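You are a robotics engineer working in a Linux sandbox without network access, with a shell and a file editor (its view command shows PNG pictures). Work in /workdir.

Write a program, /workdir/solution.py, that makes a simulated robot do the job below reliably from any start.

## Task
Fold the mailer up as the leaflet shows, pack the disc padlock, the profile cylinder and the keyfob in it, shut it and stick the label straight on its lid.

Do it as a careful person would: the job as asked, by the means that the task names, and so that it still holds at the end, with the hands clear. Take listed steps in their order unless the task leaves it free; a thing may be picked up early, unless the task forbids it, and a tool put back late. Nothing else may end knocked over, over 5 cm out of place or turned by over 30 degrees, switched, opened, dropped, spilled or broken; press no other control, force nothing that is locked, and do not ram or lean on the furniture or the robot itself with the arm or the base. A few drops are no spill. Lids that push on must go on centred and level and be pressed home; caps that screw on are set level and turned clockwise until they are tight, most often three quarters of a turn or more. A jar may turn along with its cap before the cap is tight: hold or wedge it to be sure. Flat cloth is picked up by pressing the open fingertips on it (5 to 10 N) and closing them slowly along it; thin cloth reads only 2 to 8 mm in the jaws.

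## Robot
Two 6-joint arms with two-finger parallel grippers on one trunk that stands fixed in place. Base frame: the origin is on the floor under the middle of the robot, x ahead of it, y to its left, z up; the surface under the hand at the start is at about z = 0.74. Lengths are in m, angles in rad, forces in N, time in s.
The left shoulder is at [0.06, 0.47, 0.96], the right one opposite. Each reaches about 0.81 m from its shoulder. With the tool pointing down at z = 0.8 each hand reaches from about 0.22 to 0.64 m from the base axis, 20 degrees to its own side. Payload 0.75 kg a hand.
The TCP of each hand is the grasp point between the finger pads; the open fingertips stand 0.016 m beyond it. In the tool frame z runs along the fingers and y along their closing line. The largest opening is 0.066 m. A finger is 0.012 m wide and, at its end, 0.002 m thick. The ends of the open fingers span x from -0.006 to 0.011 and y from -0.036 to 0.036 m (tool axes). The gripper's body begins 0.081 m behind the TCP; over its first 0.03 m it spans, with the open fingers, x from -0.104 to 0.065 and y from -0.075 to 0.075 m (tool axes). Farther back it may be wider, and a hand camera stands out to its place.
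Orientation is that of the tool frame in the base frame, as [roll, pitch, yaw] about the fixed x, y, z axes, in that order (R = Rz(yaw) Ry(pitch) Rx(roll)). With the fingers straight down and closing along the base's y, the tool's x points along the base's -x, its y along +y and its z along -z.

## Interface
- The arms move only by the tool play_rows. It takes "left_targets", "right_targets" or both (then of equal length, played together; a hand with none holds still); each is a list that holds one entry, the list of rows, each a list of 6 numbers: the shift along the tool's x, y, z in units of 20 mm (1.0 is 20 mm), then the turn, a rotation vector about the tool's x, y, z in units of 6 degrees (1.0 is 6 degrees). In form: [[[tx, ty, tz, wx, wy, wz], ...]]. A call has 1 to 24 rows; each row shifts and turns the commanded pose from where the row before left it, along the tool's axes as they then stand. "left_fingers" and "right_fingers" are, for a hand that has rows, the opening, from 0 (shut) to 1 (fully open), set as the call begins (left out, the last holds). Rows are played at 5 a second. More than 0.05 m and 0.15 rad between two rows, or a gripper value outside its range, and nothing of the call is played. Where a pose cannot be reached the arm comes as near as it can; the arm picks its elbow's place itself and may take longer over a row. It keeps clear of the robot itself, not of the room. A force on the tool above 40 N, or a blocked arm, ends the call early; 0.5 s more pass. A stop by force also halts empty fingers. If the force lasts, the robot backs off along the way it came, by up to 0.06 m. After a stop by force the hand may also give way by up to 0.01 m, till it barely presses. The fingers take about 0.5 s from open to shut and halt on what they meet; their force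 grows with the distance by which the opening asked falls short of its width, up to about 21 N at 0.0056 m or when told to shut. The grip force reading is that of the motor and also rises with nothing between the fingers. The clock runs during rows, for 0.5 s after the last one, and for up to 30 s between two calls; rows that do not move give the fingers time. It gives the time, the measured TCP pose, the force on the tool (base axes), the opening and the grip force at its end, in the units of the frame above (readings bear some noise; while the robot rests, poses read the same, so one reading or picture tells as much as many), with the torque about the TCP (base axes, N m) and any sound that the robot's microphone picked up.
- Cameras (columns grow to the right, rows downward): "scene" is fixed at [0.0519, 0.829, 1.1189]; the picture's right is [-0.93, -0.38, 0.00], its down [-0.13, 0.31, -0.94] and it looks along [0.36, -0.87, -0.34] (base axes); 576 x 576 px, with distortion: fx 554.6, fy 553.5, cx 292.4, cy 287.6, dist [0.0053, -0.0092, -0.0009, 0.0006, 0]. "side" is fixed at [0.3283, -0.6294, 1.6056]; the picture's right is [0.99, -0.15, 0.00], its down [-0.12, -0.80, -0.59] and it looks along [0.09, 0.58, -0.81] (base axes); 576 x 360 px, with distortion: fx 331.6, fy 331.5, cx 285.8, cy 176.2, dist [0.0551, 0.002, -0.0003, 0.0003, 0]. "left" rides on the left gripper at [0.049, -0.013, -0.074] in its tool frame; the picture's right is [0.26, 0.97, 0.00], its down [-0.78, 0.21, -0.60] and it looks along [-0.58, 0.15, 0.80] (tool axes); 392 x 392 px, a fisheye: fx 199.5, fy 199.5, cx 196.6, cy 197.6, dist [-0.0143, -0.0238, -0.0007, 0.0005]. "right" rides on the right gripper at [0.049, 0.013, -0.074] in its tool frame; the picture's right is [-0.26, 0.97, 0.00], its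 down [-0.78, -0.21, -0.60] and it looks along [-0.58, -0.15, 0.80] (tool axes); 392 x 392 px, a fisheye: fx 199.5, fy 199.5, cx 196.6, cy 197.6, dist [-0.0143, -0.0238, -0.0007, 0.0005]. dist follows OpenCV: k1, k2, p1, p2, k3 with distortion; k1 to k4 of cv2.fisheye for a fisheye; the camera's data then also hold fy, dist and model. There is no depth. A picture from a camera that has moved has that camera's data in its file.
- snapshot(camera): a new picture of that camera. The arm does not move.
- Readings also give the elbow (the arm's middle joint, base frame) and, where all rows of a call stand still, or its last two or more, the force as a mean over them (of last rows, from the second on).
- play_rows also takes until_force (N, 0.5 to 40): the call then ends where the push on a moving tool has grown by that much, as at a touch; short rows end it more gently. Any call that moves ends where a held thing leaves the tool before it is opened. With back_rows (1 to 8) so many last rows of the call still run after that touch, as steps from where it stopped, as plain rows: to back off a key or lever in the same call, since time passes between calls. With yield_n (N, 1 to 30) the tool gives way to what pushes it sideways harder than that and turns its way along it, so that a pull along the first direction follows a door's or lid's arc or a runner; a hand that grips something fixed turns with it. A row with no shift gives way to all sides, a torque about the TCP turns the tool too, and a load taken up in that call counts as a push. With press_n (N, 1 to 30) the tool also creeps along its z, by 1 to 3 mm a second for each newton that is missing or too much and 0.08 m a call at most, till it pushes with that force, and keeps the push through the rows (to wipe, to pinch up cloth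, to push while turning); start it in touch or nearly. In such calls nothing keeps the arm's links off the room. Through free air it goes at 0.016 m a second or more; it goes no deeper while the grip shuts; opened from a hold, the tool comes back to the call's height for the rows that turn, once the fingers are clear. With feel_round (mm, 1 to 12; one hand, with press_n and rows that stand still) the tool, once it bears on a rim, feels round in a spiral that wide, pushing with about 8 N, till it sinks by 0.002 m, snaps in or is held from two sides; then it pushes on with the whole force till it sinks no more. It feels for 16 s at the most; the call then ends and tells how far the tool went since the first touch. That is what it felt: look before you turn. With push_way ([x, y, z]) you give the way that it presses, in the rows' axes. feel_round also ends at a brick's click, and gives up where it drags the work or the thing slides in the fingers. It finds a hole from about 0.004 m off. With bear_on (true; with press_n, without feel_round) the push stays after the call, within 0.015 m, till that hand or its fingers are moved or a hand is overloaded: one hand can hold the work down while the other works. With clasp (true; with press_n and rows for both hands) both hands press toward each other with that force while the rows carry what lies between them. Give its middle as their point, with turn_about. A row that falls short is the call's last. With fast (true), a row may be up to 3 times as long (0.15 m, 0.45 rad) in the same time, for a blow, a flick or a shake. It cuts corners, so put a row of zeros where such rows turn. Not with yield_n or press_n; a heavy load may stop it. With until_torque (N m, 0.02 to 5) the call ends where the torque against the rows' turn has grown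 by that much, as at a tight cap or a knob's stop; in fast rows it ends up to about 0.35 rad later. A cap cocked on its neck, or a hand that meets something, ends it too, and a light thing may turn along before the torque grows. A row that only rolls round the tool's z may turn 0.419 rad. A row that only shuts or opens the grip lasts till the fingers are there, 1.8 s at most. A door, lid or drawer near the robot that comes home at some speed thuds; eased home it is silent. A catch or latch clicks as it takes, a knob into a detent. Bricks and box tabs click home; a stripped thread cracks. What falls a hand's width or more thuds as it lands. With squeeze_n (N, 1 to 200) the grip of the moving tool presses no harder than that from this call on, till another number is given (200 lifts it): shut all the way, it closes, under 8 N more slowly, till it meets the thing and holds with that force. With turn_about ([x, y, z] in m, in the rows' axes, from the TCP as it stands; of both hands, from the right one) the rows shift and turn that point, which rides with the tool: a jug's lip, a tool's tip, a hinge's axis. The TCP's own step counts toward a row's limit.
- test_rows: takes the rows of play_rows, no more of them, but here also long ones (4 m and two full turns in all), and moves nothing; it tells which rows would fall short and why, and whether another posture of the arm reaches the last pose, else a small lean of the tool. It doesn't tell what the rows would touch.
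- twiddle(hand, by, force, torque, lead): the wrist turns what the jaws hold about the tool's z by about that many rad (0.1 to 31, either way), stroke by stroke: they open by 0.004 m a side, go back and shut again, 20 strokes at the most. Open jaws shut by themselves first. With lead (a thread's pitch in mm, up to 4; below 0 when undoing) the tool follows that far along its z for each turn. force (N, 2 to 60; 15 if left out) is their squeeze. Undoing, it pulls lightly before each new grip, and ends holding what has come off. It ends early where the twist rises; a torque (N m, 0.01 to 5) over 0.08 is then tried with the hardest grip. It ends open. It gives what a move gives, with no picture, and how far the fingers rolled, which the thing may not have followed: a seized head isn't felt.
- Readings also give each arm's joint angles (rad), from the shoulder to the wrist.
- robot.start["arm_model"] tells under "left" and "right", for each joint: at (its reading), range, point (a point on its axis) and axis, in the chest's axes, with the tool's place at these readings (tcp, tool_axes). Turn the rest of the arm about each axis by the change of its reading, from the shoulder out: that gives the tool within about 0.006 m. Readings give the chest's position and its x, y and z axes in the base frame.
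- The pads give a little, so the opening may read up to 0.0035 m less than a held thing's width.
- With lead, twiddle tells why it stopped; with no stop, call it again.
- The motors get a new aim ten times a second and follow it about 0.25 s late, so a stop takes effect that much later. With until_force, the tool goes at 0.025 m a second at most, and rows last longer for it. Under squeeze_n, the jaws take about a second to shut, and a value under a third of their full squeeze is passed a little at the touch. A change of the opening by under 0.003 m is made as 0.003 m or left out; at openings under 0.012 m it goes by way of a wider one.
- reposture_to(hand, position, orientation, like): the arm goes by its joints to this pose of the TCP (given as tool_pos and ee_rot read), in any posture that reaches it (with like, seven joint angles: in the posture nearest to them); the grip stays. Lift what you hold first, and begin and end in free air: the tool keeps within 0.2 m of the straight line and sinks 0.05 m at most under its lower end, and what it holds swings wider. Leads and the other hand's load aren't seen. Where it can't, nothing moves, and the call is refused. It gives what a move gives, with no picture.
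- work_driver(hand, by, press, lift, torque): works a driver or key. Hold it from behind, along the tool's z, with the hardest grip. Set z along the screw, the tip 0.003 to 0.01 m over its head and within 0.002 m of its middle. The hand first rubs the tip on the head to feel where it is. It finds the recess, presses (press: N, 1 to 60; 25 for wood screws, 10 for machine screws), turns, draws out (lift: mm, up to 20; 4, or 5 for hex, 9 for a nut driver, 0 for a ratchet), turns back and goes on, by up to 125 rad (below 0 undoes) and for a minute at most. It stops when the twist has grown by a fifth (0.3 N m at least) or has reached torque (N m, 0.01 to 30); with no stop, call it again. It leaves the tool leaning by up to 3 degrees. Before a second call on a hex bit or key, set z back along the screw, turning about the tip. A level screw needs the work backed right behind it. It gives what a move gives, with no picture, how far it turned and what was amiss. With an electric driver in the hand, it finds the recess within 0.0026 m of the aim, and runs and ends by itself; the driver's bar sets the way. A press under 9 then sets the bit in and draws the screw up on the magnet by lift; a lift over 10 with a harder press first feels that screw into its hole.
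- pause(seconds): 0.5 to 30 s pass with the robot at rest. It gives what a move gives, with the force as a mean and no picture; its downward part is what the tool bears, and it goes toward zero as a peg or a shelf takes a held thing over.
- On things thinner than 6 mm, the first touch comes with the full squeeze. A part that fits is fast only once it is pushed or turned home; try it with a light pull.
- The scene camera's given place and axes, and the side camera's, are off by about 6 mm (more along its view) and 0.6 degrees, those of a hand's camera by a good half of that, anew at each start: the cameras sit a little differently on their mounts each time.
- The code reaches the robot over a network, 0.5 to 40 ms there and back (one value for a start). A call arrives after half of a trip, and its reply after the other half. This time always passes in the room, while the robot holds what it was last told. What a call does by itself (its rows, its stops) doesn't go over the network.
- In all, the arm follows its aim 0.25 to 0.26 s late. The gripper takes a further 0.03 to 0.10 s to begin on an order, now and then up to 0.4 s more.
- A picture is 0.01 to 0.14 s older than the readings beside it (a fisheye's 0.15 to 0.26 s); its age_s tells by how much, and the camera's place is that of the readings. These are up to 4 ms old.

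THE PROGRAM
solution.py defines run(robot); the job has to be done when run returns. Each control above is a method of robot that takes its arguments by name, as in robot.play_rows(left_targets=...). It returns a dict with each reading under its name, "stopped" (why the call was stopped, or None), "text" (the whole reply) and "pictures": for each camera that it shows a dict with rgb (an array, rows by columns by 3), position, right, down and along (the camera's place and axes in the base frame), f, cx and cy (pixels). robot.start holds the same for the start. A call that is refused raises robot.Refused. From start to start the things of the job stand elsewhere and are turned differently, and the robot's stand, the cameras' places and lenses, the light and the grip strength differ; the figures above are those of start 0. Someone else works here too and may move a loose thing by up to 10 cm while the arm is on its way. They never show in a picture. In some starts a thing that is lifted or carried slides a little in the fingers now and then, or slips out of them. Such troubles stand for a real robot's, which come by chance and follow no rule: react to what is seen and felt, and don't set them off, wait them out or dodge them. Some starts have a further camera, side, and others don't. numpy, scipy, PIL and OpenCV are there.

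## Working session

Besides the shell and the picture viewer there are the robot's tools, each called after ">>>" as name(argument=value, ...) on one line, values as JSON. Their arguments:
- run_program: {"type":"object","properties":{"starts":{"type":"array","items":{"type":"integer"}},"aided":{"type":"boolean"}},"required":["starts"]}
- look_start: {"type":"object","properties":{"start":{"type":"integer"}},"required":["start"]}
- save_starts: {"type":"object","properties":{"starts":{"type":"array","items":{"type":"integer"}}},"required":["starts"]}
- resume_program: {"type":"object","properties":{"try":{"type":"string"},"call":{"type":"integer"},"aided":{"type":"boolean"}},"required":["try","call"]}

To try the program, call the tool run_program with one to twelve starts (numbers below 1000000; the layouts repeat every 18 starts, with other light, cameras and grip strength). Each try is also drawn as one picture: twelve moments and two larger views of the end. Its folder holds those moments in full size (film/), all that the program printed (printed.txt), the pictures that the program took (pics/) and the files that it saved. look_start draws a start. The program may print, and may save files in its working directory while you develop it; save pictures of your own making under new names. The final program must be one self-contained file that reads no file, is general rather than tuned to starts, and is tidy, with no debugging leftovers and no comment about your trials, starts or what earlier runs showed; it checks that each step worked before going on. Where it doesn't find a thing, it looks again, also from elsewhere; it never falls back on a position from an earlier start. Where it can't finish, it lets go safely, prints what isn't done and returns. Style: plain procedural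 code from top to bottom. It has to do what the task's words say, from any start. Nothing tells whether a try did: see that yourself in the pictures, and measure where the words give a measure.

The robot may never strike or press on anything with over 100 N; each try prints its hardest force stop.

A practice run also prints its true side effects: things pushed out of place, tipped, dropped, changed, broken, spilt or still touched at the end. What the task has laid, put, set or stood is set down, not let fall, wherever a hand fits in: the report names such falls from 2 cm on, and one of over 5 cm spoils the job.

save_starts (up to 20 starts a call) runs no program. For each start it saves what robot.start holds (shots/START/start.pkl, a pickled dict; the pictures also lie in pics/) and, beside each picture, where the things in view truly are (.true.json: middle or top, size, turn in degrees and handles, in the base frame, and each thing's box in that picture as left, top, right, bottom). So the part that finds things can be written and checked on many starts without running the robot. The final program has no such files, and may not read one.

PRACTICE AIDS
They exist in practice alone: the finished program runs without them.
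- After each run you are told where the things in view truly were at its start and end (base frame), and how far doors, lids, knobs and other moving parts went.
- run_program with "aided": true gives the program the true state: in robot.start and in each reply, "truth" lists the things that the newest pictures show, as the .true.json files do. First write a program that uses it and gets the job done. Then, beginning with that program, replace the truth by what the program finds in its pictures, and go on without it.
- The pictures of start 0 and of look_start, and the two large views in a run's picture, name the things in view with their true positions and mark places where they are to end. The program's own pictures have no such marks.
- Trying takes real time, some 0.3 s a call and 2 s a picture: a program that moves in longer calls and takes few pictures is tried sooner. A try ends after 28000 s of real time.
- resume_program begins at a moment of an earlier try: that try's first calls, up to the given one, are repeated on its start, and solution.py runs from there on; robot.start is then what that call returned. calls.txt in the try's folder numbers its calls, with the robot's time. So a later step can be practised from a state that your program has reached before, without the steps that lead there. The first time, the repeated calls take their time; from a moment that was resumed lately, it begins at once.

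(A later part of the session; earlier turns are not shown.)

```bash
cd /workdir/src; cat e_act.py f_fold.py
```

```text
# ---------------------------------------------------------------- working the card

def leading(R, direction, opening=0.0):
    """The corner of the fingertips that is foremost in that direction."""
    x, y, _ = np.tanh(6 * R.T @ direction)
    return TIP + [x * 0.0055, y * (opening / 2 + 0.001), 0]


def crease(name, changed={}):
    """A point on the panel's crease and the crease's direction."""
    frame = panel_frames(changed)[name]
    return apply(frame, PANELS[name][1]), frame[:3, :3] @ PANELS[name][2]


def on_panel(name, changed, x, y, lift=0.0):
    """Where the blank's point (x, y), lifted off the card's middle plane, is with the panel folded so far (mm)."""
    return apply(panel_frames(changed)[name], np.array([x, y, lift]) * MM)


def hold(hand, x, y, out, back=0, opening=0.05, heading=90):
    """Press the mailer to the table with the fingertips."""
    R = facing(hand, heading, back, out)
    T = placed(R, spot(hand, x, y, 3), leading(R, -UP) * [1, 0, 1])
    travel(hand, nudge(drawn_back(T, 0.07), UP * 0.04))
    go({hand: nudge(T, UP * 0.008)}, {hand: opening})
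    go({hand: [T, (T, -UP * 15)]}, step=0.004)


def let_go(hand):
    T = aim(hand)
    go({hand: [T, nudge(T, UP * 0.004), nudge(drawn_back(T, 0.07), UP * 0.04)]})


def push_braced(hand, stages, **options):
    """Go through the stages (pose, force) while the holding hand pushes the other way, so that the mailer stays."""
    other = OTHER[hand]
    return go({hand: stages, other: [(aim(other), -UP * 15 - force * [0.7, 0.7, 0]) for _, force in stages]}, **options)


def flick(hand, name, x, y, R, shares, degrees, force=7):
    """Raise a panel that lies flat by the friction of a fingertip against its edge; the creases share the turn."""
    point, axis = crease(name)
    edge = on_panel(name, dict.fromkeys(shares, 0), x, y, -1.5)
    outward = unit(edge - point - axis * ((edge - point) @ axis))
    tip = finger_towards(R, outward, OPENING)
    outside = placed(R, edge + outward * 0.006, tip)
    travel(hand, nudge(outside, UP * 0.09))
    go({hand: nudge(outside, UP * 0.006)}, {hand: OPENING})
    go({hand: [outside, (outside, -UP * 6)]}, step=0.004, rest=1)
    sunk = UP * gap(outside, where(hand))[2]
    T = placed(R, edge + sunk, tip)
    push_braced(hand, [(T, -UP * 6 - outward * 9), (T, -UP * 4 - outward * force)], rest=1)
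    stages = []
    for a in np.r_[1, 3, 5, np.linspace(8, degrees, int(degrees / 6))]:
        radial = turn(axis * np.radians(a)) @ outward
        T = placed(R, on_panel(name, {n: share * a for n, share in shares.items()}, x, y, -1.5) + sunk, tip)
        stages.append((T, -radial * force + np.cross(axis, radial) * 1.5))
    push_braced(hand, stages + [(nudge(T, radial * 0.012 + UP * rise), NO_FORCE) for rise in (0, 0.02)])
    for n, share in shares.items():
        expect(n, share * degrees * 0.52 - 3, 8)


def between(stages, step=8):
    """The stages' rows with others in between, so that no number changes by more than the step."""
    stages = np.array(stages, float)
    return np.concatenate([stages[:1]] + [np.linspace(a, b, int(abs(b - a).max() / step) + 2)[1:] for a, b in zip(stages, stages[1:])])


def finger_towards(R, direction, opening):
    """The tip of the finger that stands on that side."""
    return TIP + [0, np.sign(R[:, 1] @ direction) * opening / 2, 0]


def against(name, changed, x, y, depth, R, tip, slant):
    """The pose in which a finger bears on the panel's outer face: with its tip so far (mm) from the edge's point (x, y),
    or, where the finger's face leans over the panel, with that face on the edge."""
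    frame = panel_frames(changed)[name]
    point, axis = crease(name, changed)
    edge = apply(frame, np.array([x, y, -1.5]) * MM)
    radial, face = (unit(v - axis * (v @ axis)) for v in (edge - point, R @ rot('x', slant * np.sign(tip[1])) @ -UP))
    return placed(R, edge - depth * MM * (face if face @ frame[:3, 2] > 0 else radial), tip)


def arrived(hand, within):
    return np.linalg.norm(apply(where(hand), TIP) - apply(aim(hand), TIP)) < within


def insist(hand, T, limit=0.012):
    """Make up for what the card's spring holds the hand back by."""
    lead = np.zeros(3)
    for _ in range(2):
        lead += gap(where(hand), T)[:3]
        go({hand: nudge(T, unit(lead) * min(limit, np.linalg.norm(lead)))}, rest=1)


def wanting(hand):
    """The further push at the fingertips that would bring the hand to where it was sent."""
    T, J, _ = forward(hand, S['q'][hand] + S['x'][OFFSETS[hand]])
    J = J[:3] + np.cross(J[3:].T, T[:3, :3] @ TIP).T
    return np.linalg.solve((J / STIFFNESS) @ J.T + 3e-4 * np.eye(3), apply(aim(hand), TIP) - apply(where(hand), TIP))


def push_through(hand, path, limit=14):
    """Follow the path step by step against the card's spring, while the holding hand keeps the mailer in its place."""
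    other, push, brace = OTHER[hand], NO_FORCE, NO_FORCE
    held, down = aim(other), S['force'][other] * UP
    for T in path:
        if not go({hand: (T, push), other: (held, down + (brace - 0.7 * push) * [1, 1, 0])}):
            return False
        push, brace = (unit(f) * min(limit, np.linalg.norm(f)) for f in (push + 0.7 * wanting(hand), brace + 0.7 * wanting(other) * [1, 1, 0]))
    return True


def astride(name, x, y, towards, changed, flip):
    """The pose with the panel between the fingertips at the blank's point (x, y), the wrist in that direction on the blank."""
    frame = panel_frames(changed)[name]
    z, closing = -frame[:3, :3] @ np.r_[np.cos(np.radians(towards)), np.sin(np.radians(towards)), 0], flip * frame[:3, 2]
    return placed(np.c_[np.cross(closing, z), closing, z], apply(frame, np.array([x, y, 0]) * MM))


def drawn_back(T, distance):
    return T @ pose([0, 0, -distance])


def pinch(hand, T):
    """Shut the jaws at this pose; True where they hold card."""
    go({hand: T}, {hand: 0}, rest=4)
    return 0.0008 < width(hand) < 0.013


def scoop(hand, name, x, edge, T):
    """Slip the lower finger along the table under the edge of a flap that stands a little off it."""
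    R = T[:3, :3]
    outside, under = (placed(R, spot(hand, x, y, 5), finger_towards(R, -UP, OPENING)) for y in (edge + 10, edge - 12))
    travel(hand, nudge(outside, UP * 0.07))
    go({hand: nudge(outside, UP * 0.01)}, {hand: OPENING})
    go({hand: [outside, under]}, step=0.008)


def steer(name, x, y, flip, creases, stages):
    """Poses that carry a pinched panel through stages of the wrist's direction on the blank and these creases' angles."""
    return [astride(name, x, y, towards, dict(zip(creases, degrees)), flip) for towards, *degrees in between(stages, 6)]


def wait(seconds):
    S['now'] = S['robot'].pause(seconds=seconds)


def drag(place, at, out):
    """Slide the mailer over the table under both hands."""
    start, grips = S['x'][PLACE].copy(), {}
    for hand in HANDS:
        grips[hand] = placed(box()[:3, :3].T @ facing(hand, 90, 0, out), spot(hand, *at, 3))
        travel(hand, nudge(grips[hand], UP * 0.09))
    go({hand: nudge(T, UP * 0.004) for hand, T in grips.items()}, dict.fromkeys(HANDS, 0))
    go({hand: [T, (T, -UP * 10)] for hand, T in grips.items()}, step=0.004)
    before = [apply(inv(box()) @ where(hand), TIP) for hand in HANDS]
    paths = {hand: [] for hand in HANDS}
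    for t in np.linspace(0, 1, 9)[1:]:
        last, S['x'][PLACE] = box(), start + t * (place - start)
        for hand, T in grips.items():
            step = apply(box() @ inv(last) @ T, TIP) - apply(T, TIP)
            grips[hand] = nudge(T, step)
            paths[hand].append((grips[hand], -UP * 10 + unit(step) * min(4, np.linalg.norm(step) / 0.001)))
    slack = {hand: unit(gap(path[0][0], path[-1][0])[:3]) * 0.006 for hand, path in paths.items()}
    go({hand: [(nudge(T, slack[hand]), force) for T, force in path] for hand, path in paths.items()}, step=0.012, rest=1)
    after = [apply(where(hand), TIP) - slack[hand] for hand in HANDS]
    yaw = np.angle(complex(*(after[0] - after[1])[:2]) / complex(*(before[0] - before[1])[:2]))
    S['x'][PLACE] = np.r_[(np.mean(after, 0) - turn(yaw * UP) @ np.mean(before, 0))[:2], yaw]
    go({hand: [where(hand), nudge(where(hand), UP * 0.005), nudge(where(hand), UP * 0.09)] for hand in HANDS})
    may_have_slid(0.015)


def slide_to(place, at, out, seen_from):
    for _ in range(4):
        drag(place, at, out)
        look('left', seen_from, 190, 150, far=True)
        look('right', seen_from, 190, 110)
        if (abs(S['x'][PLACE] - place) < [0.01, 0.012, 0.06]).all():
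            return True
    return False


# ---------------------------------------------------------------- folding the tray

ASTRIDE = 0.03


def take_card(hand, T, bend=1, opening=0.04):
    """Come along the fingers astride the card and pinch it; backs off where they shut on nothing."""
    travel(hand, drawn_back(T, 0.07), bend)
    go({hand: drawn_back(T, 0.04)}, {hand: opening})
    go({hand: T})
    if pinch(hand, T):
        return True
    release(hand, opening)
    return False


def release(hand, opening=0.03):
    T = aim(hand)
    go({hand: T})
    go({hand: T}, {hand: opening}, rest=1)
    go({hand: drawn_back(T, 0.07)})


def take_flap(name, x, edge, T, held_at):
    """Flick a flap on the left off the table and pinch it, while the right hand holds the blank down."""
    hold('right', *held_at)
    flick('left', name, x, edge, facing('left', 0, 0, 16), {name: 1}, 80)
    scoop('left', name, x, edge, T)
    if pinch('left', T):
        return True
    release('left', OPENING)
    let_go('right')
    return False


def raise_back_wall(hand):
    """Lead the lid by its wing far over the base, so that the back wall stays up; then bend the lid itself straight again."""
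    grip = ('left wing', 195, 125, 1, ('back', 'lid', 'left wing'))
    if angle('back') < 15:
        path = steer(*grip, [(88, 0, 0, 50), (88, 40, 0, 35), (88, 88, 0, 15), (88, 44, 0, 25)])
        if not take_flap('left wing', 200, 150.6, path[0], (155, 65, 35)):
            return
        let_go('right')
        hold('right', -20, 60, 30)
        go({hand: path})
        let_go('right')
        start = (88, 44, 0, 25)
    else:
        start = (88, *map(angle, grip[4]))
        if not take_card(hand, steer(*grip, [start])[0], -1):
            return
    hold('right', -15, 168, 40)
    go({hand: steer(*grip, [start, (88, 90, 0, 10), (88, 130, 0, -12), (88, 153, 0, -28)])})
    wait(25)
    tell('top') #dbg
    go({hand: steer(*grip, [(88, 153, 0, -28), (88, 130, 0, -12), (88, 100, -5, 0), (88, 69, -28, 2)])}, rest=2)
    tell('back') #dbg
    go({hand: steer(*grip, [(88, 69, -28, 2), (88, 80, -7, 2)])})
    release(hand, 0.04)
    let_go('right')
    for name, degrees in (('back', 75), ('lid', -1), ('left wing', 2), ('left back ear', -8), ('right back ear', -8)):
        expect(name, degrees, 4)


def raise_front_wall(hand):
    """Lead the front wall by its ear far over the base."""
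    grip = ('left front ear', -106, 130, -1, ('front', 'left front ear'))
    if angle('front') < 25:
        path = steer(*grip, [(90, 0, 50), (110, 40, 30), (130, 80, 0)])
        if not take_flap('left front ear', -95, 158.4, path[0], (-22, 22, 24, 0, 0, 170)):
            return
        go({hand: path[:-1]})
        let_go('right')
    elif not take_card(hand, steer(*grip, [(130, *map(angle, grip[4]))])[0], -1):
        return
    hold('right', -15, 178, 40)
    path = steer(*grip, [(130, 92, -10), (120, 110, -30), (110, 130, -40), (100, 150, -40)])
    go({hand: steer(*grip, [(130, 80, 0), (130, 92, -10)])[:-1] + path})
    insist(hand, path[-1])
    wait(25)
    tell('top') #dbg
    go({hand: path[::-1]})
    release(hand, 0.04)
    let_go('right')
    for name, degrees in (('front', 84), ('left front ear', -6), ('right front ear', -6)):
        expect(name, degrees, 4)


def grip_front(hand, degrees, y=50, force=14):
    """Pinch the front wall from above and press the mailer to the table by it."""
    R = facing(hand, 90, 0, 35)
    found, held = (placed(R, on_panel('front', {'front': a}, -108, SIDE[hand] * y)) for a in (angle('front'), degrees))
    if not take_card(hand, found):
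        return False
    go({hand: [held, (held, -UP * force)]})
    return True


def grip_back_ear(hand):
    """Draw the back wall upright by its ear, and press the mailer to the table by it."""
    name = hand + ' back ear'
    frames = [panel_frames({'back': a, name: 90})[name] for a in np.linspace(angle('back'), 89, 4)]
    upright = placed(facing(hand, 180, 26, -3), apply(frames[-1], np.array([106, SIDE[hand] * 138, 0]) * MM))
    path = [frame @ inv(frames[-1]) @ upright for frame in frames]
    if take_card(hand, path[0]):
        go({hand: path[1:] + [(path[-1], -UP * 12)]})
        expect('back', 89, 3)


def fold_back_ear(hand):
    name, path = hand + ' back ear', []
    for degrees, z, heading, back, out in between([(-33, 32, 90, 7, 56), (35, 30, 75, 20, 55), (80, 26, 60, 34, 46),
                                                   (120, 22, 45, 42, 33), (163, 18, 45, 42, 32)], 12):
        R = facing(hand, heading, back, out)
        push = panel_frames({name: degrees})[name][:3, 2]
        path.append(placed(R, on_panel(name, {name: degrees}, 61.5 + z, SIDE[hand] * 146, -1.5), leading(R, push)))
    hold(OTHER[hand], -15, 170, 42)
    travel(hand, nudge(drawn_back(path[0], 0.07), UP * 0.04), -1)
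    go({hand: [drawn_back(path[0], 0.03), path[0]]}, {hand: 0})
    go({hand: path})
    insist(hand, path[-1])
    wait(2)
    go({hand: [path[-2], path[-3], drawn_back(path[-3], 0.11)]})
    let_go(OTHER[hand])
    expect(name, 90, 6)


def fold_front_ear(hand):
    name, R = hand + ' front ear', facing(hand, 0, 5, 12)
    path = [placed(R, on_panel(name, {'front': 85, name: degrees}, -118, SIDE[hand] * 138, -12) - UP * 0.008)
            for degrees, in between([(-25,), (172,)], 12)]
    if not grip_front(OTHER[hand], 85):
        return
    travel(hand, nudge(path[0], UP * 0.07))
    go({hand: nudge(path[0], UP * 0.03)}, {hand: 0})
    go({hand: path})
    wait(2)
    go({hand: path[::-1][:8] + [nudge(path[-9], UP * 0.06)]})
    release(OTHER[hand])
    expect(name, 90, 6)


def side_panels(hand):
    return [hand + name for name in (' outer wall', ' wall top', ' inner wall')]


def start_side(hand):
    """Tip the tray to get under the flat side wall, and bend that up so that it stays off the table."""
    s, holder, chain = SIDE[hand], OTHER[hand], side_panels(hand)
    if not grip_front(holder, 88):
        return
    flat, held = angle(chain[0]) < 12, aim(holder)
    first = (s * 95, 0, 25, 25) if flat else (s * 97, angle(chain[0]), 10, 15)
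    path = steer(chain[2], -38, s * 222, -s, chain, [first, (s * 108, 45, 15, 15), (s * 120, 85, 8, 8)])
    if flat:
        go({holder: nudge(held, UP * 0.02 + box()[:3, 0] * 0.004)}, step=0.008)
        scoop(hand, chain[2], -38, 243, path[0])
        go({holder: [held, (held, -UP * 17)]}, step=0.005)
        go({hand: path[0]})
    if pinch(hand, path[0]) if flat else take_card(hand, path[0], 1, OPENING):
        go({hand: path})
        tell('top') #dbg
        go({hand: path[::-1][:7]})
        for name, degrees in zip(chain, (40, 4, 8)):
            expect(name, degrees, 6)
    release(hand, 0.04)
    release(holder)


def over_side(hand, y, z, heading=180, out=0):
    """The pose with the inner fingertip there and the jaws across the side wall."""
    R = facing(hand, heading, 0, out)
    return placed(R, spot(hand, -28, y, z), finger_towards(R, -SIDE[hand] * box()[:3, 1], ASTRIDE + 0.002))


def rolling_path(hand):
    """A finger's way against the straight side wall, till that stands upright with its inner half nearly level."""
    s, (outer, top, inner), path = SIDE[hand], side_panels(hand), []
    for a, b, heading, out in between([(27, 10, 135, 22), (52, 20, 145, 20), (70, 60, 165, 14)]):
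        R = facing(hand, heading, 0, out)
        tip = finger_towards(R, -s * box()[:3, 1], ASTRIDE + 0.002)
        path.append(against(inner, {outer: a, top: b / 2, inner: b / 2}, -28, s * 243, 30, R, tip, 23))
    return path + [over_side(hand, *stage) for stage in between([(94, 94, 170, 12), (85, 87, 176, 10), (79, 80, 180, 8)], 6)]


def righting_path(hand):
    """The way of the jaws astride a side wall that was rolled before and has sprung back."""
    s, outer, path = SIDE[hand], hand + ' outer wall', []
    for lean, y in between([(np.clip(96 - angle(outer), 15, 48), 160), (0, 155)], 6):
        R = facing(hand, 180 - 1.2 * lean, 0.2 * lean, 0.67 * lean)
        tip = finger_towards(R, s * box()[:3, 1], ASTRIDE)
        path.append(placed(R, on_panel(outer, {outer: 90 - lean}, -28, s * y, -2), tip))
    return path


def roll_side(hand):
    """Push the side wall up and over the ears; bend its top from close by, which later drives its tabs into their slots."""
    holder, (outer, top, inner), outward = OTHER[hand], side_panels(hand), SIDE[hand] * box()[:3, 1]
    first, sprung = angle(holder + ' outer wall') < 80, angle(top) + angle(inner) > 50
    if first and sprung:
        grip_back_ear(holder)
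        release(holder)
    if not grip_front(holder, 88, 33, 18):
        return
    path = righting_path(hand) if sprung else rolling_path(hand)
    ready = nudge(path[0], outward * 0.006)
    travel(hand, nudge(ready, UP * 0.08 + outward * 0.02))
    go({hand: ready}, {hand: ASTRIDE})
    if push_through(hand, path + path[-1:]):
        go({hand: (aim(hand), S['force'][hand] * [0.5, 0.5, 1]), holder: (aim(holder), -UP * 14)})
        tell('level') #dbg
        if first:
            release(holder)
            grip_back_ear(holder)
        stages = [(77, 70, 180, 8), (76, 62, 180, 4), (76, 52, 180, 0), (76, 40, 180, 0), (80, 28, 180, 0)][2 * sprung:]
        if go({hand: [(over_side(hand, *stage), -UP * 4) for stage in stages]}, step=0.004) and arrived(hand, 0.012):
            tell('astride') #dbg
            wait(15)
            seat_tabs(hand)
    release(hand, ASTRIDE)
    release(holder)
    for name, degrees in zip(side_panels(hand), (90, 80, 100) if S['clicks'] else (50, 50, 60)):
        expect(name, degrees, 0 if S['clicks'] else 8)
    for name in (hand + ' front ear', hand + ' back ear'):
        expect(name, 90, 0 if S['clicks'] else 4)


def seat_tabs(hand):
    """Squeeze the rolled wall so that its tabs cross the floor, from lower down where the jaws stall;
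    then drag them down, lightly and hard, into their slots."""
    T, low = (placed(facing(hand, 180, 0, 0), spot(hand, -28, 100, z)) for z in (15, 8))
    opening = ASTRIDE
    for _ in range(4):
        go({hand: T}, {hand: opening})
        go({hand: [T, nudge(T, UP * 0.003), nudge(T, UP * 0.007)]}, {hand: 0}, rest=3)
        show(hand); tell('squeezed') #dbg
        if width(hand) < 0.006:
            return
        if width(hand) > 0.012:
            T, opening = nudge(low, -UP * 0.002), width(hand) + 0.005
            continue
        squeezed, opening = where(hand), 0.016
        go({hand: squeezed}, {hand: 0}, rest=1, squeeze_n=6)
        for depth, squeeze, push in ((0.004, 6, 8), (0.009, 18, 22)):
            if not S['clicks']:
                go({hand: (nudge(squeezed, -UP * depth), -UP * push)}, {hand: 0}, rest=1, squeeze_n=squeeze)
                show(hand, S['clicks']); tell('dragged') #dbg
        go({hand: where(hand)})
        go({hand: aim(hand)}, {hand: 0.0105}, rest=2)
        go({hand: (low, -UP * 3)}, step=0.003, rest=1)
        go({hand: low}, {hand: opening}, rest=1, squeeze_n=200)
        show(hand, S['clicks']); tell('opened') #dbg
        if S['clicks']:
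            return


def press_side(hand):
    """Press on the rolled wall's top till its tabs have clicked all the way home."""
    T = placed(facing(hand, 90, 20, 0), spot(hand, -3, 97, 71))
    travel(hand, nudge(T, UP * 0.03))
    go({hand: nudge(T, UP * 0.008)}, {hand: 0}, rest=2)
    for force in (19, 24, 28, 32):
        go({hand: [T, (T, -UP * force)]}, step=0.004, rest=1)
        show(hand, S['clicks']) #dbg
        go({hand: [T, nudge(T, UP * 0.008)]})
        if S['clicks'] >= 2:
            break
    go({hand: nudge(T, UP * 0.04)})
    for name in (side_panels(hand) + [hand + ' front ear', hand + ' back ear']) * (S['clicks'] > 0):
        expect(name, 90, 0)
    tell('pressed') #dbg
    return S['clicks'] > 0


def seen_folded(hand, name, least, choices):
    """Look at the panel from both sides; True where it stands at that angle at least."""
    pictures = look(hand, name=name, choices=choices), look(OTHER[hand])
    fits = np.concatenate([picture['fits'][name] for picture in pictures])
    check(name, fits) #dbg
    if angle(name) < least or fits.sum() < 0.45 * len(fits): RETRY.append(name) #dbg
    return angle(name) >= least and fits.sum() >= 0.45 * len(fits)


def fold(step, hand, name, least):
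    """Do a folding step till its panel is seen to stay folded."""
    for _ in range(4):
        step(hand)
        if seen_folded(hand, name, least, [{name: degrees} for degrees in (0, 18, 36, 54, 72, 90)]):
            return True
    return False


def lock_side(hand):
    shapes = [dict(zip(side_panels(hand), degrees)) for degrees in ((40, 4, 8), (45, 18, 30), (35, 20, 65), (50, 50, 60), (90, 72, 106))]
    S['clicks'] = 0
    for _ in range(5):
        if not S['clicks']:
            roll_side(hand)
        if seen_folded(hand, hand + ' outer wall', 75, shapes):
            if press_side(hand):
                return True
            seen_folded(hand, hand + ' outer wall', 75, shapes)
        elif angle(hand + ' outer wall') < 75:
            S['clicks'] = 0
    return False
```

```bash
cd /workdir/src; cat h_shut.py i_label.py z_dbg.py; cat x33.py; cat fake.py
```

```text
# ---------------------------------------------------------------- shutting

def hold_tuck(hand, lid, tuck):
    """Pinch the corner of the tuck flap, and bring the lid and the flap to these angles by it."""
    s, found = SIDE[hand], (angle('lid'), angle('tuck'))
    flip, first, last = (s, 78, 72) if sum(found) > 70 else (-s, 65, 65)
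    path = steer('tuck', 295, s * 60, flip, ('lid', 'tuck'), [(s * first, *found), (s * last, min(lid, found[0]), tuck), (s * last, lid, tuck)])
    if not take_card(hand, path[0], -1, 0.055):
        return False
    go({hand: path + [(path[-1], -UP * 5)]})
    expect('lid', lid + 3, 3)
    expect('tuck', tuck * 0.95, 3)
    return True


def fold_wing(hand):
    name, path = hand + ' wing', []
    for degrees, back in between([(min(-20, angle(name) - 20), 0), (70, 10), (161, 40)], 12):
        R = facing(hand, 90, back, 62)
        push = panel_frames({'lid': 0, name: degrees})[name][:3, 2]
        path.append(placed(R, on_panel(name, {'lid': 0, name: degrees}, 196, SIDE[hand] * 137, -1.5), leading(R, push)))
    if not hold_tuck(OTHER[hand], 0, 0):
        return
    travel(hand, drawn_back(path[0], 0.06), -1)
    go({hand: [drawn_back(path[0], 0.03), path[0]]}, {hand: 0})
    go({hand: path})
    insist(hand, path[-1], 0.008)
    wait(8)
    go({hand: path[::-1][:9] + [drawn_back(path[-9], 0.07)]})
    release(OTHER[hand], 0.04)
    expect(name, 95, 4)


def corner_grip(lid, tuck, opening, back):
    """The left hand's pose with one fingertip on the lid and one on the tuck flap, their crease between them (mm, degrees)."""
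    frames, slope = panel_frames({'lid': lid, 'tuck': tuck}), lid + angle('back') - 90 - back
    behind, before = np.tan(np.radians([slope, 180 - slope - tuck]))
    corner = apply(frames['tuck'], np.array([248.3, 0, 0]) * MM) + unit(-frames['lid'][:3, 2] - frames['tuck'][:3, 2]) * 0.0026
    depth = opening / (behind + before)
    return placed(facing('left', 90, back, 8), corner + box()[:3, :3] @ rot('y', -back) @ [depth * behind - opening / 2, 0, -depth] * MM)


def tuck_in():
    """The right hand bends the tuck flap over; the left takes it over by the corner, steers it in behind the front wall
    and pushes the lid home with the finger that lies on it."""
    if not hold_tuck('right', np.clip(angle('lid') - 8, 22, 40), 98):
        return
    look('left', 0, 190, 215)
    check('tuck') #dbg
    lid = angle('lid')
    T = corner_grip(lid, 95, 58, lid - 42)
    travel('left', drawn_back(T, 0.06))
    go({'left': [drawn_back(T, 0.02), T]}, {'left': OPENING}, step=0.01)
    go({'left': T}, {'left': 0.061}, rest=1)
    tell('taken') #dbg
    release('right', 0.009)
    go({'right': nudge(drawn_back(aim('right'), 0.03), UP * 0.08)})
    tell('alone') #dbg
    for stage in between([(lid, 99, 56, lid - 40), (lid, 116, 45, lid - 32), (66, 116, 45, 32), (78, 113, 45, 8)], 6):
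        go({'left': corner_grip(*stage)}, {'left': stage[2] * MM}, step=0.006)
        if 52 < stage[0] < 68: tell('%d' % stage[0], ('scene',)) #dbg
    path = []
    for degrees, back in between([(80, 2), (85, -8), (92, -10)], 4):
        R = facing('left', 90, back, 8)
        path.append(placed(R, on_panel('lid', {'lid': degrees}, 200, 0, -1.5), finger_towards(R, box()[:3, 0], OPENING)))
    go({'left': path[0]}, {'left': OPENING}, step=0.004)
    go({'left': path + [(path[-1], -UP * 12)]}, step=0.008, rest=1)
    tell('home') #dbg
    go({'left': [path[-1], nudge(path[-1], UP * 0.08)]})
    expect('lid', 91, 2)
    expect('tuck', 89, 0)


def press_lid(x, y, force, opening):
    T = placed(facing('left', 0, 0, 0), spot('left', x, y, 68))
    go({'left': nudge(T, UP * 0.012)}, {'left': opening})
    go({'left': [T, (T, -UP * force)]}, step=0.004, rest=1)
    go({'left': [T, nudge(T, UP * 0.012)]})


def shut_lid():
    sprung = [{'lid': lid, 'tuck': tuck} for lid, tuck in ((5, 5), (15, 55), (38, 60), (50, 60), (75, 100))]
    for force in (14, 18, 22, 26, 30):
        if angle('lid') < 60:
            tuck_in()
        else:
            travel('left', placed(facing('left', 0, 0, 0), spot('left', -35, 0, 125)))
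            press_lid(-35, 0, force, OPENING)
        look('left', -20, 170, 160, 'lid', sprung)
        check('lid') #dbg
        if angle('lid') > 87:
            return True
        look('right', -20, 170, 160)
    return False


# ---------------------------------------------------------------- the label
# Its frame lies in its middle, x along it away from the end that overhangs the feeder.

LABEL = np.array([0.114, 0.076])
LABEL_GRIP = placed(rot('z', 15) @ np.array([[0, 0, 1], [1, 0, 0], [0, 1, 0]]), np.array([0.01 - LABEL[0] / 2, 0, 0]))
LABEL_PITCH = 32
LABEL_DROOP = (8.5, 4, 1)
FEEDER_TOP = 0.815


def whiteness(image):
    return cv2.GaussianBlur(image.min(2).astype(np.float32), (0, 0), 0.6)


def white_patches(picture, centre, half, z):
    """Level poses at that height in which white patches of the label's size are seen."""
    points, found = square(half, 0.002) + centre, []
    image, seen = from_above(picture, points, z)
    white = whiteness(image) * seen
    for level in (0.75, 0.6, 0.87):
        patches = cv2.morphologyEx(np.uint8(white > level * white.max()), cv2.MORPH_CLOSE, np.ones((3, 3), np.uint8))
        for outline in cv2.findContours(patches, cv2.RETR_EXTERNAL, cv2.CHAIN_APPROX_NONE)[0]:
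            middle, sides, degrees = cv2.minAreaRect(np.float32(points[outline[:, 0, 1], outline[:, 0, 0]]))
            if abs(np.sort(sides)[::-1] / LABEL - 1).max() < 0.2:
                found.append(pose([*middle, z], rot('z', (degrees + 90 * (sides[1] > sides[0]) + 90) % 180 - 90)))
    return found


def label_rim(bends):
    """Points round the label and the outline's direction there, with it hanging by these bends at each quarter of its length."""
    slopes = np.radians(np.cumsum(np.r_[0, bends]))
    spine = np.cumsum(np.r_[[[-2, 0, 0]], np.c_[np.cos(slopes), np.zeros(4), -np.sin(slopes)]], 0) * LABEL[0] / 4
    corners = np.r_[spine + [0, LABEL[1] / 2, 0], spine[::-1] - [0, LABEL[1] / 2, 0]]
    sides = [np.linspace(a, b, int(np.linalg.norm(b - a) / 0.005) + 2) for a, b in zip(corners, np.roll(corners, -1, 0))]
    return np.concatenate([side[1:-1] for side in sides]), np.concatenate([np.diff(side[1:], axis=0) for side in sides]), spine


def fit_label(picture, T, spreads, bends=(0, 0, 0)):
    """Correct the label's pose by its outline, within these spreads of shift and turn; gives the share that fits, too."""
    rim, directions, _ = label_rim(bends)
    image, mask, camera, shift = whiteness(picture['rgb']), clear_view(picture), camera_of(picture), np.zeros(6)
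    for reach in (20, 12, 6, 3, 2):
        now = nudge(T, shift)
        points = apply(now, rim)
        uv, normals, slopes = across(picture, camera, points, directions @ now[:3, :3].T)
        offsets, strength = find_edges(image, mask, uv, normals, reach)
        J, good = np.c_[slopes, np.cross(points - now[:3, 3], slopes)], strength > 20
        step = robust_step(J[good], offsets[good], np.diag(spreads) ** 2, shift, max(0.3, reach / 6))[0]
        shift += step
    fits = good & (abs(offsets - J @ step) < 1.2)
    trace('fit', picture, uv, sample(mask, uv) > 0, fits, good & False, mask, shift) #dbg
    trace('label', shift, fits.mean()) #dbg
    return nudge(T, shift), fits.mean()


def find_label():
    """The label's pose on its feeder, or None."""
    spreads = [0.02, 0.02, 0.004, 0, 0, 0.1]
    for x, y in ((0.42, -0.32), (0.52, -0.25), (0.46, -0.44)):
        T = pose([x, y, 1.0], DOWN)
        travel('right', T)
        picture = still_picture('right', T)
        fitted = [fit_label(picture, patch, spreads) for patch in white_patches(picture, np.array([0.52, -0.35]), 0.25, FEEDER_TOP)]
        found, share = max(fitted, key=lambda fit: fit[1], default=(None, 0))
        if share > 0.55:
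            T = found @ pose([-0.045, 0, 0.06], DOWN)
            travel('right', T)
            found, share = fit_label(still_picture('right', T), found, spreads)
            if share > 0.7:
                return found


def take_label():
    """Pinch the label's overhanging end and peel it off the feeder."""
    stand_by('left')
    L = find_label()
    if L is None:
        return False
    T = placed(L[:3, :3] @ rot('y', LABEL_PITCH) @ LABEL_GRIP[:3, :3], apply(L @ LABEL_GRIP, TIP))
    travel('right', nudge(drawn_back(T, 0.04), UP * 0.02), -1)
    go({'right': drawn_back(T, 0.03)}, {'right': 0.03})
    go({'right': T}, step=0.01)
    go({'right': T}, {'right': 0}, rest=4)
    go({'right': [nudge(T, UP * z - L[:3, 0] * back) for back, z in ((0.005, 0.01), (0.02, 0.04), (0.03, 0.09))]}, step=0.01)
    return True


def line_up_label(goal):
    """Hang the label's free end just over its place; gives the hand's pose in the label's frame, or None where it isn't seen."""
    end, grip = label_rim(LABEL_DROOP)[2][-1], LABEL_GRIP
    hanging = placed(goal[:3, :3] @ rot('y', LABEL_PITCH), apply(goal, [LABEL[0] / 2, 0, 0.014]), end)
    go({'right': [nudge(hanging @ grip, UP * 0.025), hanging @ grip]})
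    for x in (45, 60, 30, 45):
        picture = look('left', x, 25, 150)
        seen, share = fit_label(picture, where('right') @ inv(grip), [0.008, 0.008, 0.005, 0.04, 0.06, 0.08], LABEL_DROOP)
        if share > 0.42:
            grip = inv(seen) @ aim('right')
            go({'right': hanging @ grip}, step=0.004)
            if np.linalg.norm(apply(seen, end) - apply(hanging, end)) < 0.004:
                break
    return None if grip is LABEL_GRIP else grip


def stick_label():
    """Set the free end down first, roll the label out, and press it on from there towards the fingers."""
    for _ in range(3):
        if not take_label():
            return False
        goal = box() @ pose([0.0016, -0.02, 0.069])
        grip = line_up_label(goal)
        if grip is not None:
            break
    else:
        return False
    tell_label('hover') #dbg
    goal, path = box() @ pose([0.0016, -0.02, 0.069]), []
    for bends in np.linspace(LABEL_DROOP, (-20, -12, 0), 12):
        end = label_rim(bends)[2][-1]
        path.append(placed(goal[:3, :3] @ rot('y', LABEL_PITCH), apply(goal, [LABEL[0] / 2, 0, 0]), end) @ grip)
    go({'right': path}, step=0.005, rest=1)
    tell_label('laid') #dbg
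    travel('left', placed(facing('left', 0, 0, 0), spot('left', 44, -20, 110)))
    for x in (44, 16):
        press_lid(x, -20, 8, 0.056)
    go({'right': aim('right')}, {'right': 0.008}, rest=2)
    go({'right': nudge(aim('right'), UP * 0.015 - goal[:3, 0] * 0.022)}, step=0.005)
    go({'right': nudge(aim('right'), [0.02, -0.2, 0.06])})
    for opening in (0.056, 0.018):
        for x in (44, 16, -13, -41):
            press_lid(x, -20, 8, opening)
    picture = look('left', 0, 60, 170)
    seen, share = fit_label(picture, box() @ pose([0.0016, -0.02, 0.069]), [0.008, 0.008, 0.001, 0.01, 0.02, 0.08])
    tell_label('end') #dbg
    return share > 0.7 and abs(rotvec((inv(box()) @ seen)[:3, :3])[2]) < np.radians(5)
import pickle
np.set_printoptions(precision=4, suppress=True, linewidth=200)
LOG = []
def state(): return {k: pickle.loads(pickle.dumps(v)) for k, v in S.items() if k not in ('robot', 'now')}
WORST = {}
def cloud(parts):
    t = np.linspace(0, 1, 5)[:, None, None, None]
    return np.concatenate([np.unique((p[:, None] * t + p[None] * (1 - t)).reshape(-1, 3).round(4), axis=0) for p in parts])
def panel_distance(name, frame, points):
    p = apply(inv(frame), points); p = p[abs(p[:, 2]) < 0.03]
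    if not len(p): return 0.03
    o = PANELS[name][3]; e = np.roll(o, -1, 0) - o; d = p[:, None, :2] - o
    t = np.clip((d * e).sum(2) / (e * e).sum(1), 0, 1)
    d = np.where(inside(o, p[:, :2]), 0, np.linalg.norm(d - t[..., None] * e, axis=2).min(1))
    return np.hypot(d, p[:, 2]).min() - 0.0015
def clearances(hand, T, opening=None):
    from scipy.spatial import cKDTree
    if 'palm' not in CACHE: CACHE['palm'] = cloud(PALM)
    def fingers(w):
        k = round(w, 3)
        if k not in CACHE: CACHE[k] = cloud(finger_parts(w))
        return CACHE[k]
    f = fingers(width(hand) if opening is None else opening)
    palm = apply(T, CACHE['palm']); allp = np.r_[palm, apply(T, f)]
    key = ('tree', S['q'][OTHER[hand]].tobytes())
    if key not in CACHE: CACHE[key] = cKDTree(apply(aim(OTHER[hand]), np.r_[CACHE['palm'], fingers(width(OTHER[hand]))]))
    out = {'table': palm[:, 2].min() - TABLE, 'slab': np.maximum(allp[:, 0] - 0.18, allp[:, 2] - 0.833).min(),
           'other': CACHE[key].query(allp[::3], distance_upper_bound=0.05)[0].min() - 0.008,
           'feeder': feeder_distance(allp)}
    tips = np.r_[palm, apply(T, f[f[:, 2] < -0.012])]
    frames = _panel_frames()
    for name in NAMES:
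        n = name
        while n and n not in MOVING: n = PANELS[n][0]
        if n or abs(frames[name][2, 2]) > 0.99 and frames[name][2, 3] < TABLE + 0.01: continue
        out[name] = panel_distance(name, frames[name], tips)
    return out
def feeder_distance(p):
    p = apply(inv(CACHE['feeder']), p)
    a = np.maximum(abs(p - [0.026, 0, -0.04]) - [0.056, 0.052, 0.04], -1); b = np.maximum(abs(p - [0, 0, 0]) - [0.057, 0.038, 0.001], -1)
    d = lambda a: (np.linalg.norm(np.maximum(a, 0), axis=1) + np.minimum(a.max(1), 0)).min()
    return min(d(a), d(b))
CACHE = {}
MOVING = set()
_panel_frames, _expect = panel_frames, expect
def panel_frames(changed={}):
    MOVING.update(changed); return _panel_frames(changed)
def expect(name, degrees, spread):
    MOVING.discard(name); _expect(name, degrees, spread)
def warn(*a):
    key = (a[0], a[1], S['now']['clock'] // 20)
    if key not in CACHE and CACHE.get('n', 0) < 40: print('  ', S['now']['clock'], *a); CACHE['n'] = CACHE.get('n', 0) + 1
    CACHE[key] = 1
def trace(what, *a):
    if what == 'reach':
        hand, T, q, miss = a
        lim = S['arm'][hand]['range']
        at = np.round(apply(inv(box()) @ T, TIP) * 1000)
        if miss > 0.002: warn('UNREACHABLE', hand, at, round(miss, 4), np.round(q, 2))
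        elif (np.minimum(q - lim[:, 0], lim[:, 1] - q) < 0.07).any() or abs(q - S['q'][hand]).max() > 0.45: warn('NEAR LIMIT/JUMP', hand, at, np.round(q, 2), np.round(q - S['q'][hand], 2))
        elif q[2] < 0.3: warn('STRETCHED', hand, at, np.round(q, 2))
        elif abs(q[4]) < 0.15: warn('SINGULAR', hand, at, np.round(q, 2))
        for k, v in (clearances(hand, T) if 'FAKE' in globals() else {}).items():
            if v < WORST.get((hand, k), (9,))[0]: WORST[hand, k] = (v, np.round(apply(inv(box()) @ T, TIP) * 1000))
    elif what == 'repose' and 'FAKE' in globals():
        hand, q = a
        for t in np.linspace(0, 1, 16):
            T = true_pose(hand, S['q'][hand] + t * (q - S['q'][hand]))
            for k, v in clearances(hand, T).items():
                if v < 0.014: warn('REPOSE ' + k, hand, round(v * 1000), np.round(apply(inv(box()) @ T, TIP) * 1000))
    elif what == 'played':
        for (hand, k), (v, at) in WORST.items():
            if v < (0.02 if k == "table" else 0.012 if k == "feeder" else 0.008): warn('CLOSE ' + k, hand, round(v * 1000), at)
        WORST.clear()
        r = S['now']
        extra = [l for l in r['text'].split('\n') if l and not l.startswith(('clock', 'left_', 'right_', 'chest', 'left joints', 'right joints', 'stops so far', 'stopped in'))]
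        extra = [l for l in extra if 'click' not in l]
        if extra or r['stopped']: (print if 'FAKE' in globals() or 'LOUD' in globals() else note)('   !', r['clock'], r['stopped'], extra)
        LOG.append(('move', {k: v for k, v in r.items() if k not in ('pictures', 'truth')}, {h: S['q'][h].copy() for h in HANDS}))
    elif what == 'picture':
        LOG.append(('picture', a[0], state(), S['now']['clock']))
    elif what == 'fit':
        picture, uv, seen, fits, on_card, mask, wobble = a
        im = cv2.resize(picture['rgb'][:, :, ::-1], None, fx=2, fy=2)
        im[cv2.resize(mask, None, fx=2, fy=2) == 0] //= 2
        for u, f, c in zip(uv[seen], fits[seen], on_card[seen]): cv2.circle(im, (int(u[0] * 2 + 1), int(u[1] * 2 + 1)), 1, ((255, 200, 0) if c else (0, 255, 0)) if f else ((255, 0, 255) if c else (0, 0, 255)), -1)
        S['nfit'] = S.get('nfit', 0) + 1
        cv2.imwrite('fit%03d.jpg' % S['nfit'], im); S['wobble'] = wobble
    elif what == 'share':
        note('share', a[0], round(float(a[1]), 2), 'fit%03d' % S.get('nfit', 0), np.round(S['x'][PLACE], 3), brief(a[2]), '%d/%d' % (sum(a[3]), len(a[3])))
        if a[1] < 0.65 and not a[2]: print('  poor', S['now']['clock'], a[0], round(float(a[1]), 2), 'fit%03d' % S.get('nfit', 0))
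    elif what == 'folds':
        k = int(np.argmax(a[1])); note('folds', a[0][k], a[1][k])
        if a[1][k] > 15: print('  other folds', S['now']['clock'], a[0][k], a[1][k])
    elif what == 'survey': note('survey', {k: np.round(v, 3) for k, v in a[0].items()})
    elif what == 'pick': note('pick', a[0], round(float(a[1]), 2), np.round(a[2], 3), np.round(S['items'][a[0]], 3), a[3])
    elif what == 'packed': note('packed', a[0], round(float(a[1]), 2), np.round(apply(inv(box()), [*S['items'][a[0]][:2], TABLE]) * 1000))
    elif what == 'label': note('label', np.round(a[0][:3] * 1000, 1), np.round(np.degrees(a[0][3:]), 1), round(float(a[1]), 2))
NOTES = []
def note(*a):
    NOTES.append('%5d ' % S['now']['clock'] + ' '.join(map(str, a)))
    if 'FAKE' not in globals(): open('notes.txt', 'w').write('\n'.join(NOTES) + '\n')
    if 'LOUD' in globals(): print(NOTES[-1])
def check(name, fits=[0]):
    note('est', name, '%d/%d' % (sum(fits), len(fits)), brief({n: angle(n) for n in NAMES})); tell('   ', ('scene', 'left', 'right'))
def tell_label(tag):
    if 'truth' not in S['robot'].start or 'FAKE' in globals(): return
    t = {x['name']: x for cam in ('scene', 'left') for x in S['robot'].snapshot(camera=cam).get('truth', [])}
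    if 'label' in t and 'mailer' in t:
        B, x = pose(t['mailer']['centre'], rot('z', t['mailer']['yaw'] + 90)), t['label']
        note(tag, 'label', (apply(inv(B), x['centre']) * 1000).round(), x['yaw'] - t['mailer']['yaw'], x['foot_top_z'])
def summary():
    note('end'); print('time', S['now']['clock'], 'retries', [m for m in RETRY])
RETRY = []
def restore():
    if 'CK' not in globals():
        S['robot'] = Counted(S['robot']); return 0
    resume(S['robot']); return int(FIRST)
def dump(): pickle.dump(LOG, open('log.pkl', 'wb'))
def short(n): return n[7:].replace('front wall', 'front').replace('back wall', 'back').replace('tuck flap', 'tuck').replace('lid wing', 'wing')
def brief(A): return ' '.join('%s=%d' % (n if ' ' not in n else ''.join(w[0] for w in n.split()).upper(), round(A[n])) for n in NAMES if n in A and abs(A[n]) > 1.5)
def tell(tag='', cams=('scene', 'left', 'right')):
    t = {}
    if 'truth' not in S['robot'].start: return
    for cam in cams:
        r = S['robot'].snapshot(camera=cam); t.update({x['name']: x for x in r.get('truth', [])})
    m = t.get('mailer', {}); S['truth'] = t
    A = {short(n): v['now'] for n, v in t.items() if 'moves' in v and short(n) in FOLD}
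    if 'centre' in m:
        B = pose(m['centre'], rot('z', m['yaw'] + 90))
        def slope(end, sg):
            for n, v in t.items():
                if n.endswith(end) and 'axis' in v:
                    a = B[:3, :3].T @ v['axis'] * (1 if 'left' in n else -1) * sg
                    return np.degrees(np.arctan2(a[2], sg * a[0]))
        for wall, end, sg in (('back', 'back ear', 1), ('front', 'front ear', -1), ('lid', 'lid wing', 1)):
            if wall not in A and slope(end, sg) is not None and (wall != 'lid' or 'back' in A):
                A[wall] = slope(end, sg) - (A['back'] if wall == 'lid' else 0)
    LOG.append(('truth', A, m, S['now']['clock']))
    off = '' if not m else '(%d %d %d tilt %d)' % (*np.round((np.array(m['centre'][:2]) - S['x'][PLACE][:2]) * 1000), round(m['yaw'] + 90 - np.degrees(S['x'][PLACE][2])), m['tilt'])
    note('TRUE', tag, off, brief(A))
    return A
def true_place(things):
    t = {x['name']: x for x in things}; c = np.array(t['mailer']['centre'])
    return c[0], c[1], np.radians(t['mailer']['yaw'] + 90)
def show(hand, tag=''):
    D = gap(aim(hand), where(hand)); r = S['now']
    note(tag, hand[0], '%d: %.0f %.0f %.1f err %.1f %.1f %.1f F %d %d %d w %.1f' % (r['clock'], *apply(inv(box()) @ where(hand), TIP) * 1000, *D[:3] * 1000, *r[hand + '_ft_force'], width(hand) * 1000))




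class Counted:
    def __init__(self, robot, n=0): self.robot, self.n, self.start, self.Refused = robot, n, robot.start, robot.Refused
    def __getattr__(self, name):
        def call(**a):
            r = getattr(self.robot, name)(**a); self.n += 1; return r
        return call
def mark(tag):
    note('== step', tag, STEPS[int(tag)][0] if tag.isdigit() else '')
    if 'FAKE' in globals(): return print('== step', tag)
    pickle.dump((S['robot'].n, state()), open('ck_%s.pkl' % tag, 'wb')); dump()
def resume(robot):
    MOVING.clear()
    import base64
    n, s = pickle.loads(base64.b64decode(CK)); S.update(s); S.setdefault('clicks', 0); S['robot'] = Counted(robot, 0); S['now'] = dict(robot.start); S['robot'].n = n
    if 'FAKE' in globals(): robot.out(); S['now'] = robot.out()




def probe():
    name = 'keyfob'; S['items'][name] = (0.777, 0.219, 0.2)
    def truth():
        t = {x['name']: x for c in ('scene', 'left') for x in S['robot'].snapshot(camera=c)['truth']}
        print(t.get('keyfob', {}).get('centre'), t.get('keyfob', {}).get('tilt'), apply(where('left'), TIP).round(3), np.round(S['now']['left_ft_force']))
    shoulder, stops = S['arm']['left']['point'][0][:2], []
    away = S['items'][name][:2] - shoulder
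    for distance in min(np.linalg.norm(away) - 0.008, 0.74) - np.array([0, 0.005, 0.01, 0.015, 0.02, 0.03, 0.04, 0.08]):
        R = turn(UP * np.arctan2(away[1], away[0])) @ rot('y', np.interp(distance, (0.66, 0.74), (-28, -53))) @ DOWN
        stops.append(placed(R, np.r_[shoulder + unit(away) * distance, TABLE + ITEMS[name][1]], leading(R, -UP)))
    travel('left', nudge(stops[-2], UP * 0.06))
    go({'left': nudge(stops[0], UP * 0.012)}, {'left': 0}); truth()
    go({'left': stops[0]}); truth()
    for T in stops:
        go({'left': (T, -UP * 7)}, step=0.008); truth()
    let_go('left')
    return True
STEPS[2] = ('probe', probe)
LAST = 3
"""Offline dry run: perfect arms, no vision.  usage: fake.py START"""
import sys, pickle, numpy as np
from scipy.spatial.transform import Rotation
sys.path.insert(0,'/workdir/dev'); import util
G={}; exec(compile(open('/workdir/solution.py').read(),'solution.py','exec'),G); S=G['S']
k=int(sys.argv[1]); start=pickle.load(open(f'/workdir/shots/{k}/start.pkl','rb')); th=util.truth(k); start['truth']=list(th.values())
class R:
    class Refused(Exception): pass
    def __init__(s): s.start=start; s.now=dict(start); s.now['clock']=0; s.calls=0; s.sq=200
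    def out(s):
        s.calls+=1
        for h in G['HANDS']:
            q=S['q'][h]; T=G['forward'](h,q)[0]
            s.now[h+'_tool_pos']=T[:3,3]; s.now[h+'_ee_rot']=Rotation.from_matrix(T[:3,:3]).as_euler('xyz'); s.now[h+'_joint angles']=np.insert(q,2,0)
        s.now.update(stopped=None,text='click click' if s.sq==18 else ''); return dict(s.now)
    def play_rows(s,**a):
        s.sq=a.get('squeeze_n',s.sq)
        for h in G['HANDS']:
            if h+'_fingers' in a: s.now[h+'_gripper_width']=max(0.002,a[h+'_fingers']*0.066)
            tip=G['apply'](G['inv'](G['box']())@G['aim'](h),G['TIP'])*1000
            if a.get(h+'_fingers')==0 and abs(abs(tip[1])-100)<5 and tip[2]<30 and abs(tip[0]+28)<5: s.now[h+'_gripper_width']=0.009
            for n,(w,*_) in G['ITEMS'].items():
                if h=='left' and a.get('left_fingers')==0 and n in S.get('items',{}) and S['items'][n] and np.linalg.norm(G['apply'](G['aim'](h),G['TIP'])-[*S['items'][n][:2],0.745])<0.015: s.now['left_gripper_width']=w
        s.now['clock']=round(s.now['clock']+0.5+0.2*len(a.get('left_targets',a.get('right_targets'))[0]),1); return s.out()
    def reposture_to(s,hand,position,orientation,like):
        T=G['pose'](position,Rotation.from_euler('xyz',orientation).as_matrix())
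        S['q'][hand]=G['inverse'](hand,T,np.delete(like,2))[0]; return s.out()
    def pause(s,seconds): s.now['clock']+=seconds; return s.out()
    def snapshot(s,camera): return dict(s.now,truth=start["truth"])
G['FAKE']=True
G['picture_of']=lambda hand:{'hand':hand,'fits':dict.fromkeys(G['NAMES'],np.ones(9))}
G['fit_mount']=lambda *a:None
G['fit_mailer']=lambda *a,**k:1.0
G['search_mailer']=lambda *a:S['x'].__setitem__(G['PLACE'],G['true_place'](start['truth']))
G['search_folds']=G['dump']=G['tell']=G['show']=G['check']=lambda *a,**k:None
L=G['CACHE']['feeder']=G['pose'](th['label']['centre'],G['rot']('z',th['label']['yaw']+90))
G['white_patches']=lambda *a:[L]
G['fit_label']=lambda p,T,*a:(T,1)
def find(n,p,centre,half):
    if half<0.1: return (1,*centre,0)
    return (1,*(S['items'].get(n) or (*th[n]['centre'][:2],np.radians(th[n]['yaw']+90*(n[0]=='d')))))
G['find_item']=find
if sys.argv[2:]: G['LAST']=int(sys.argv[2])
r=R(); G['run'](r); print('calls',r.calls,'time',r.now['clock'])
```

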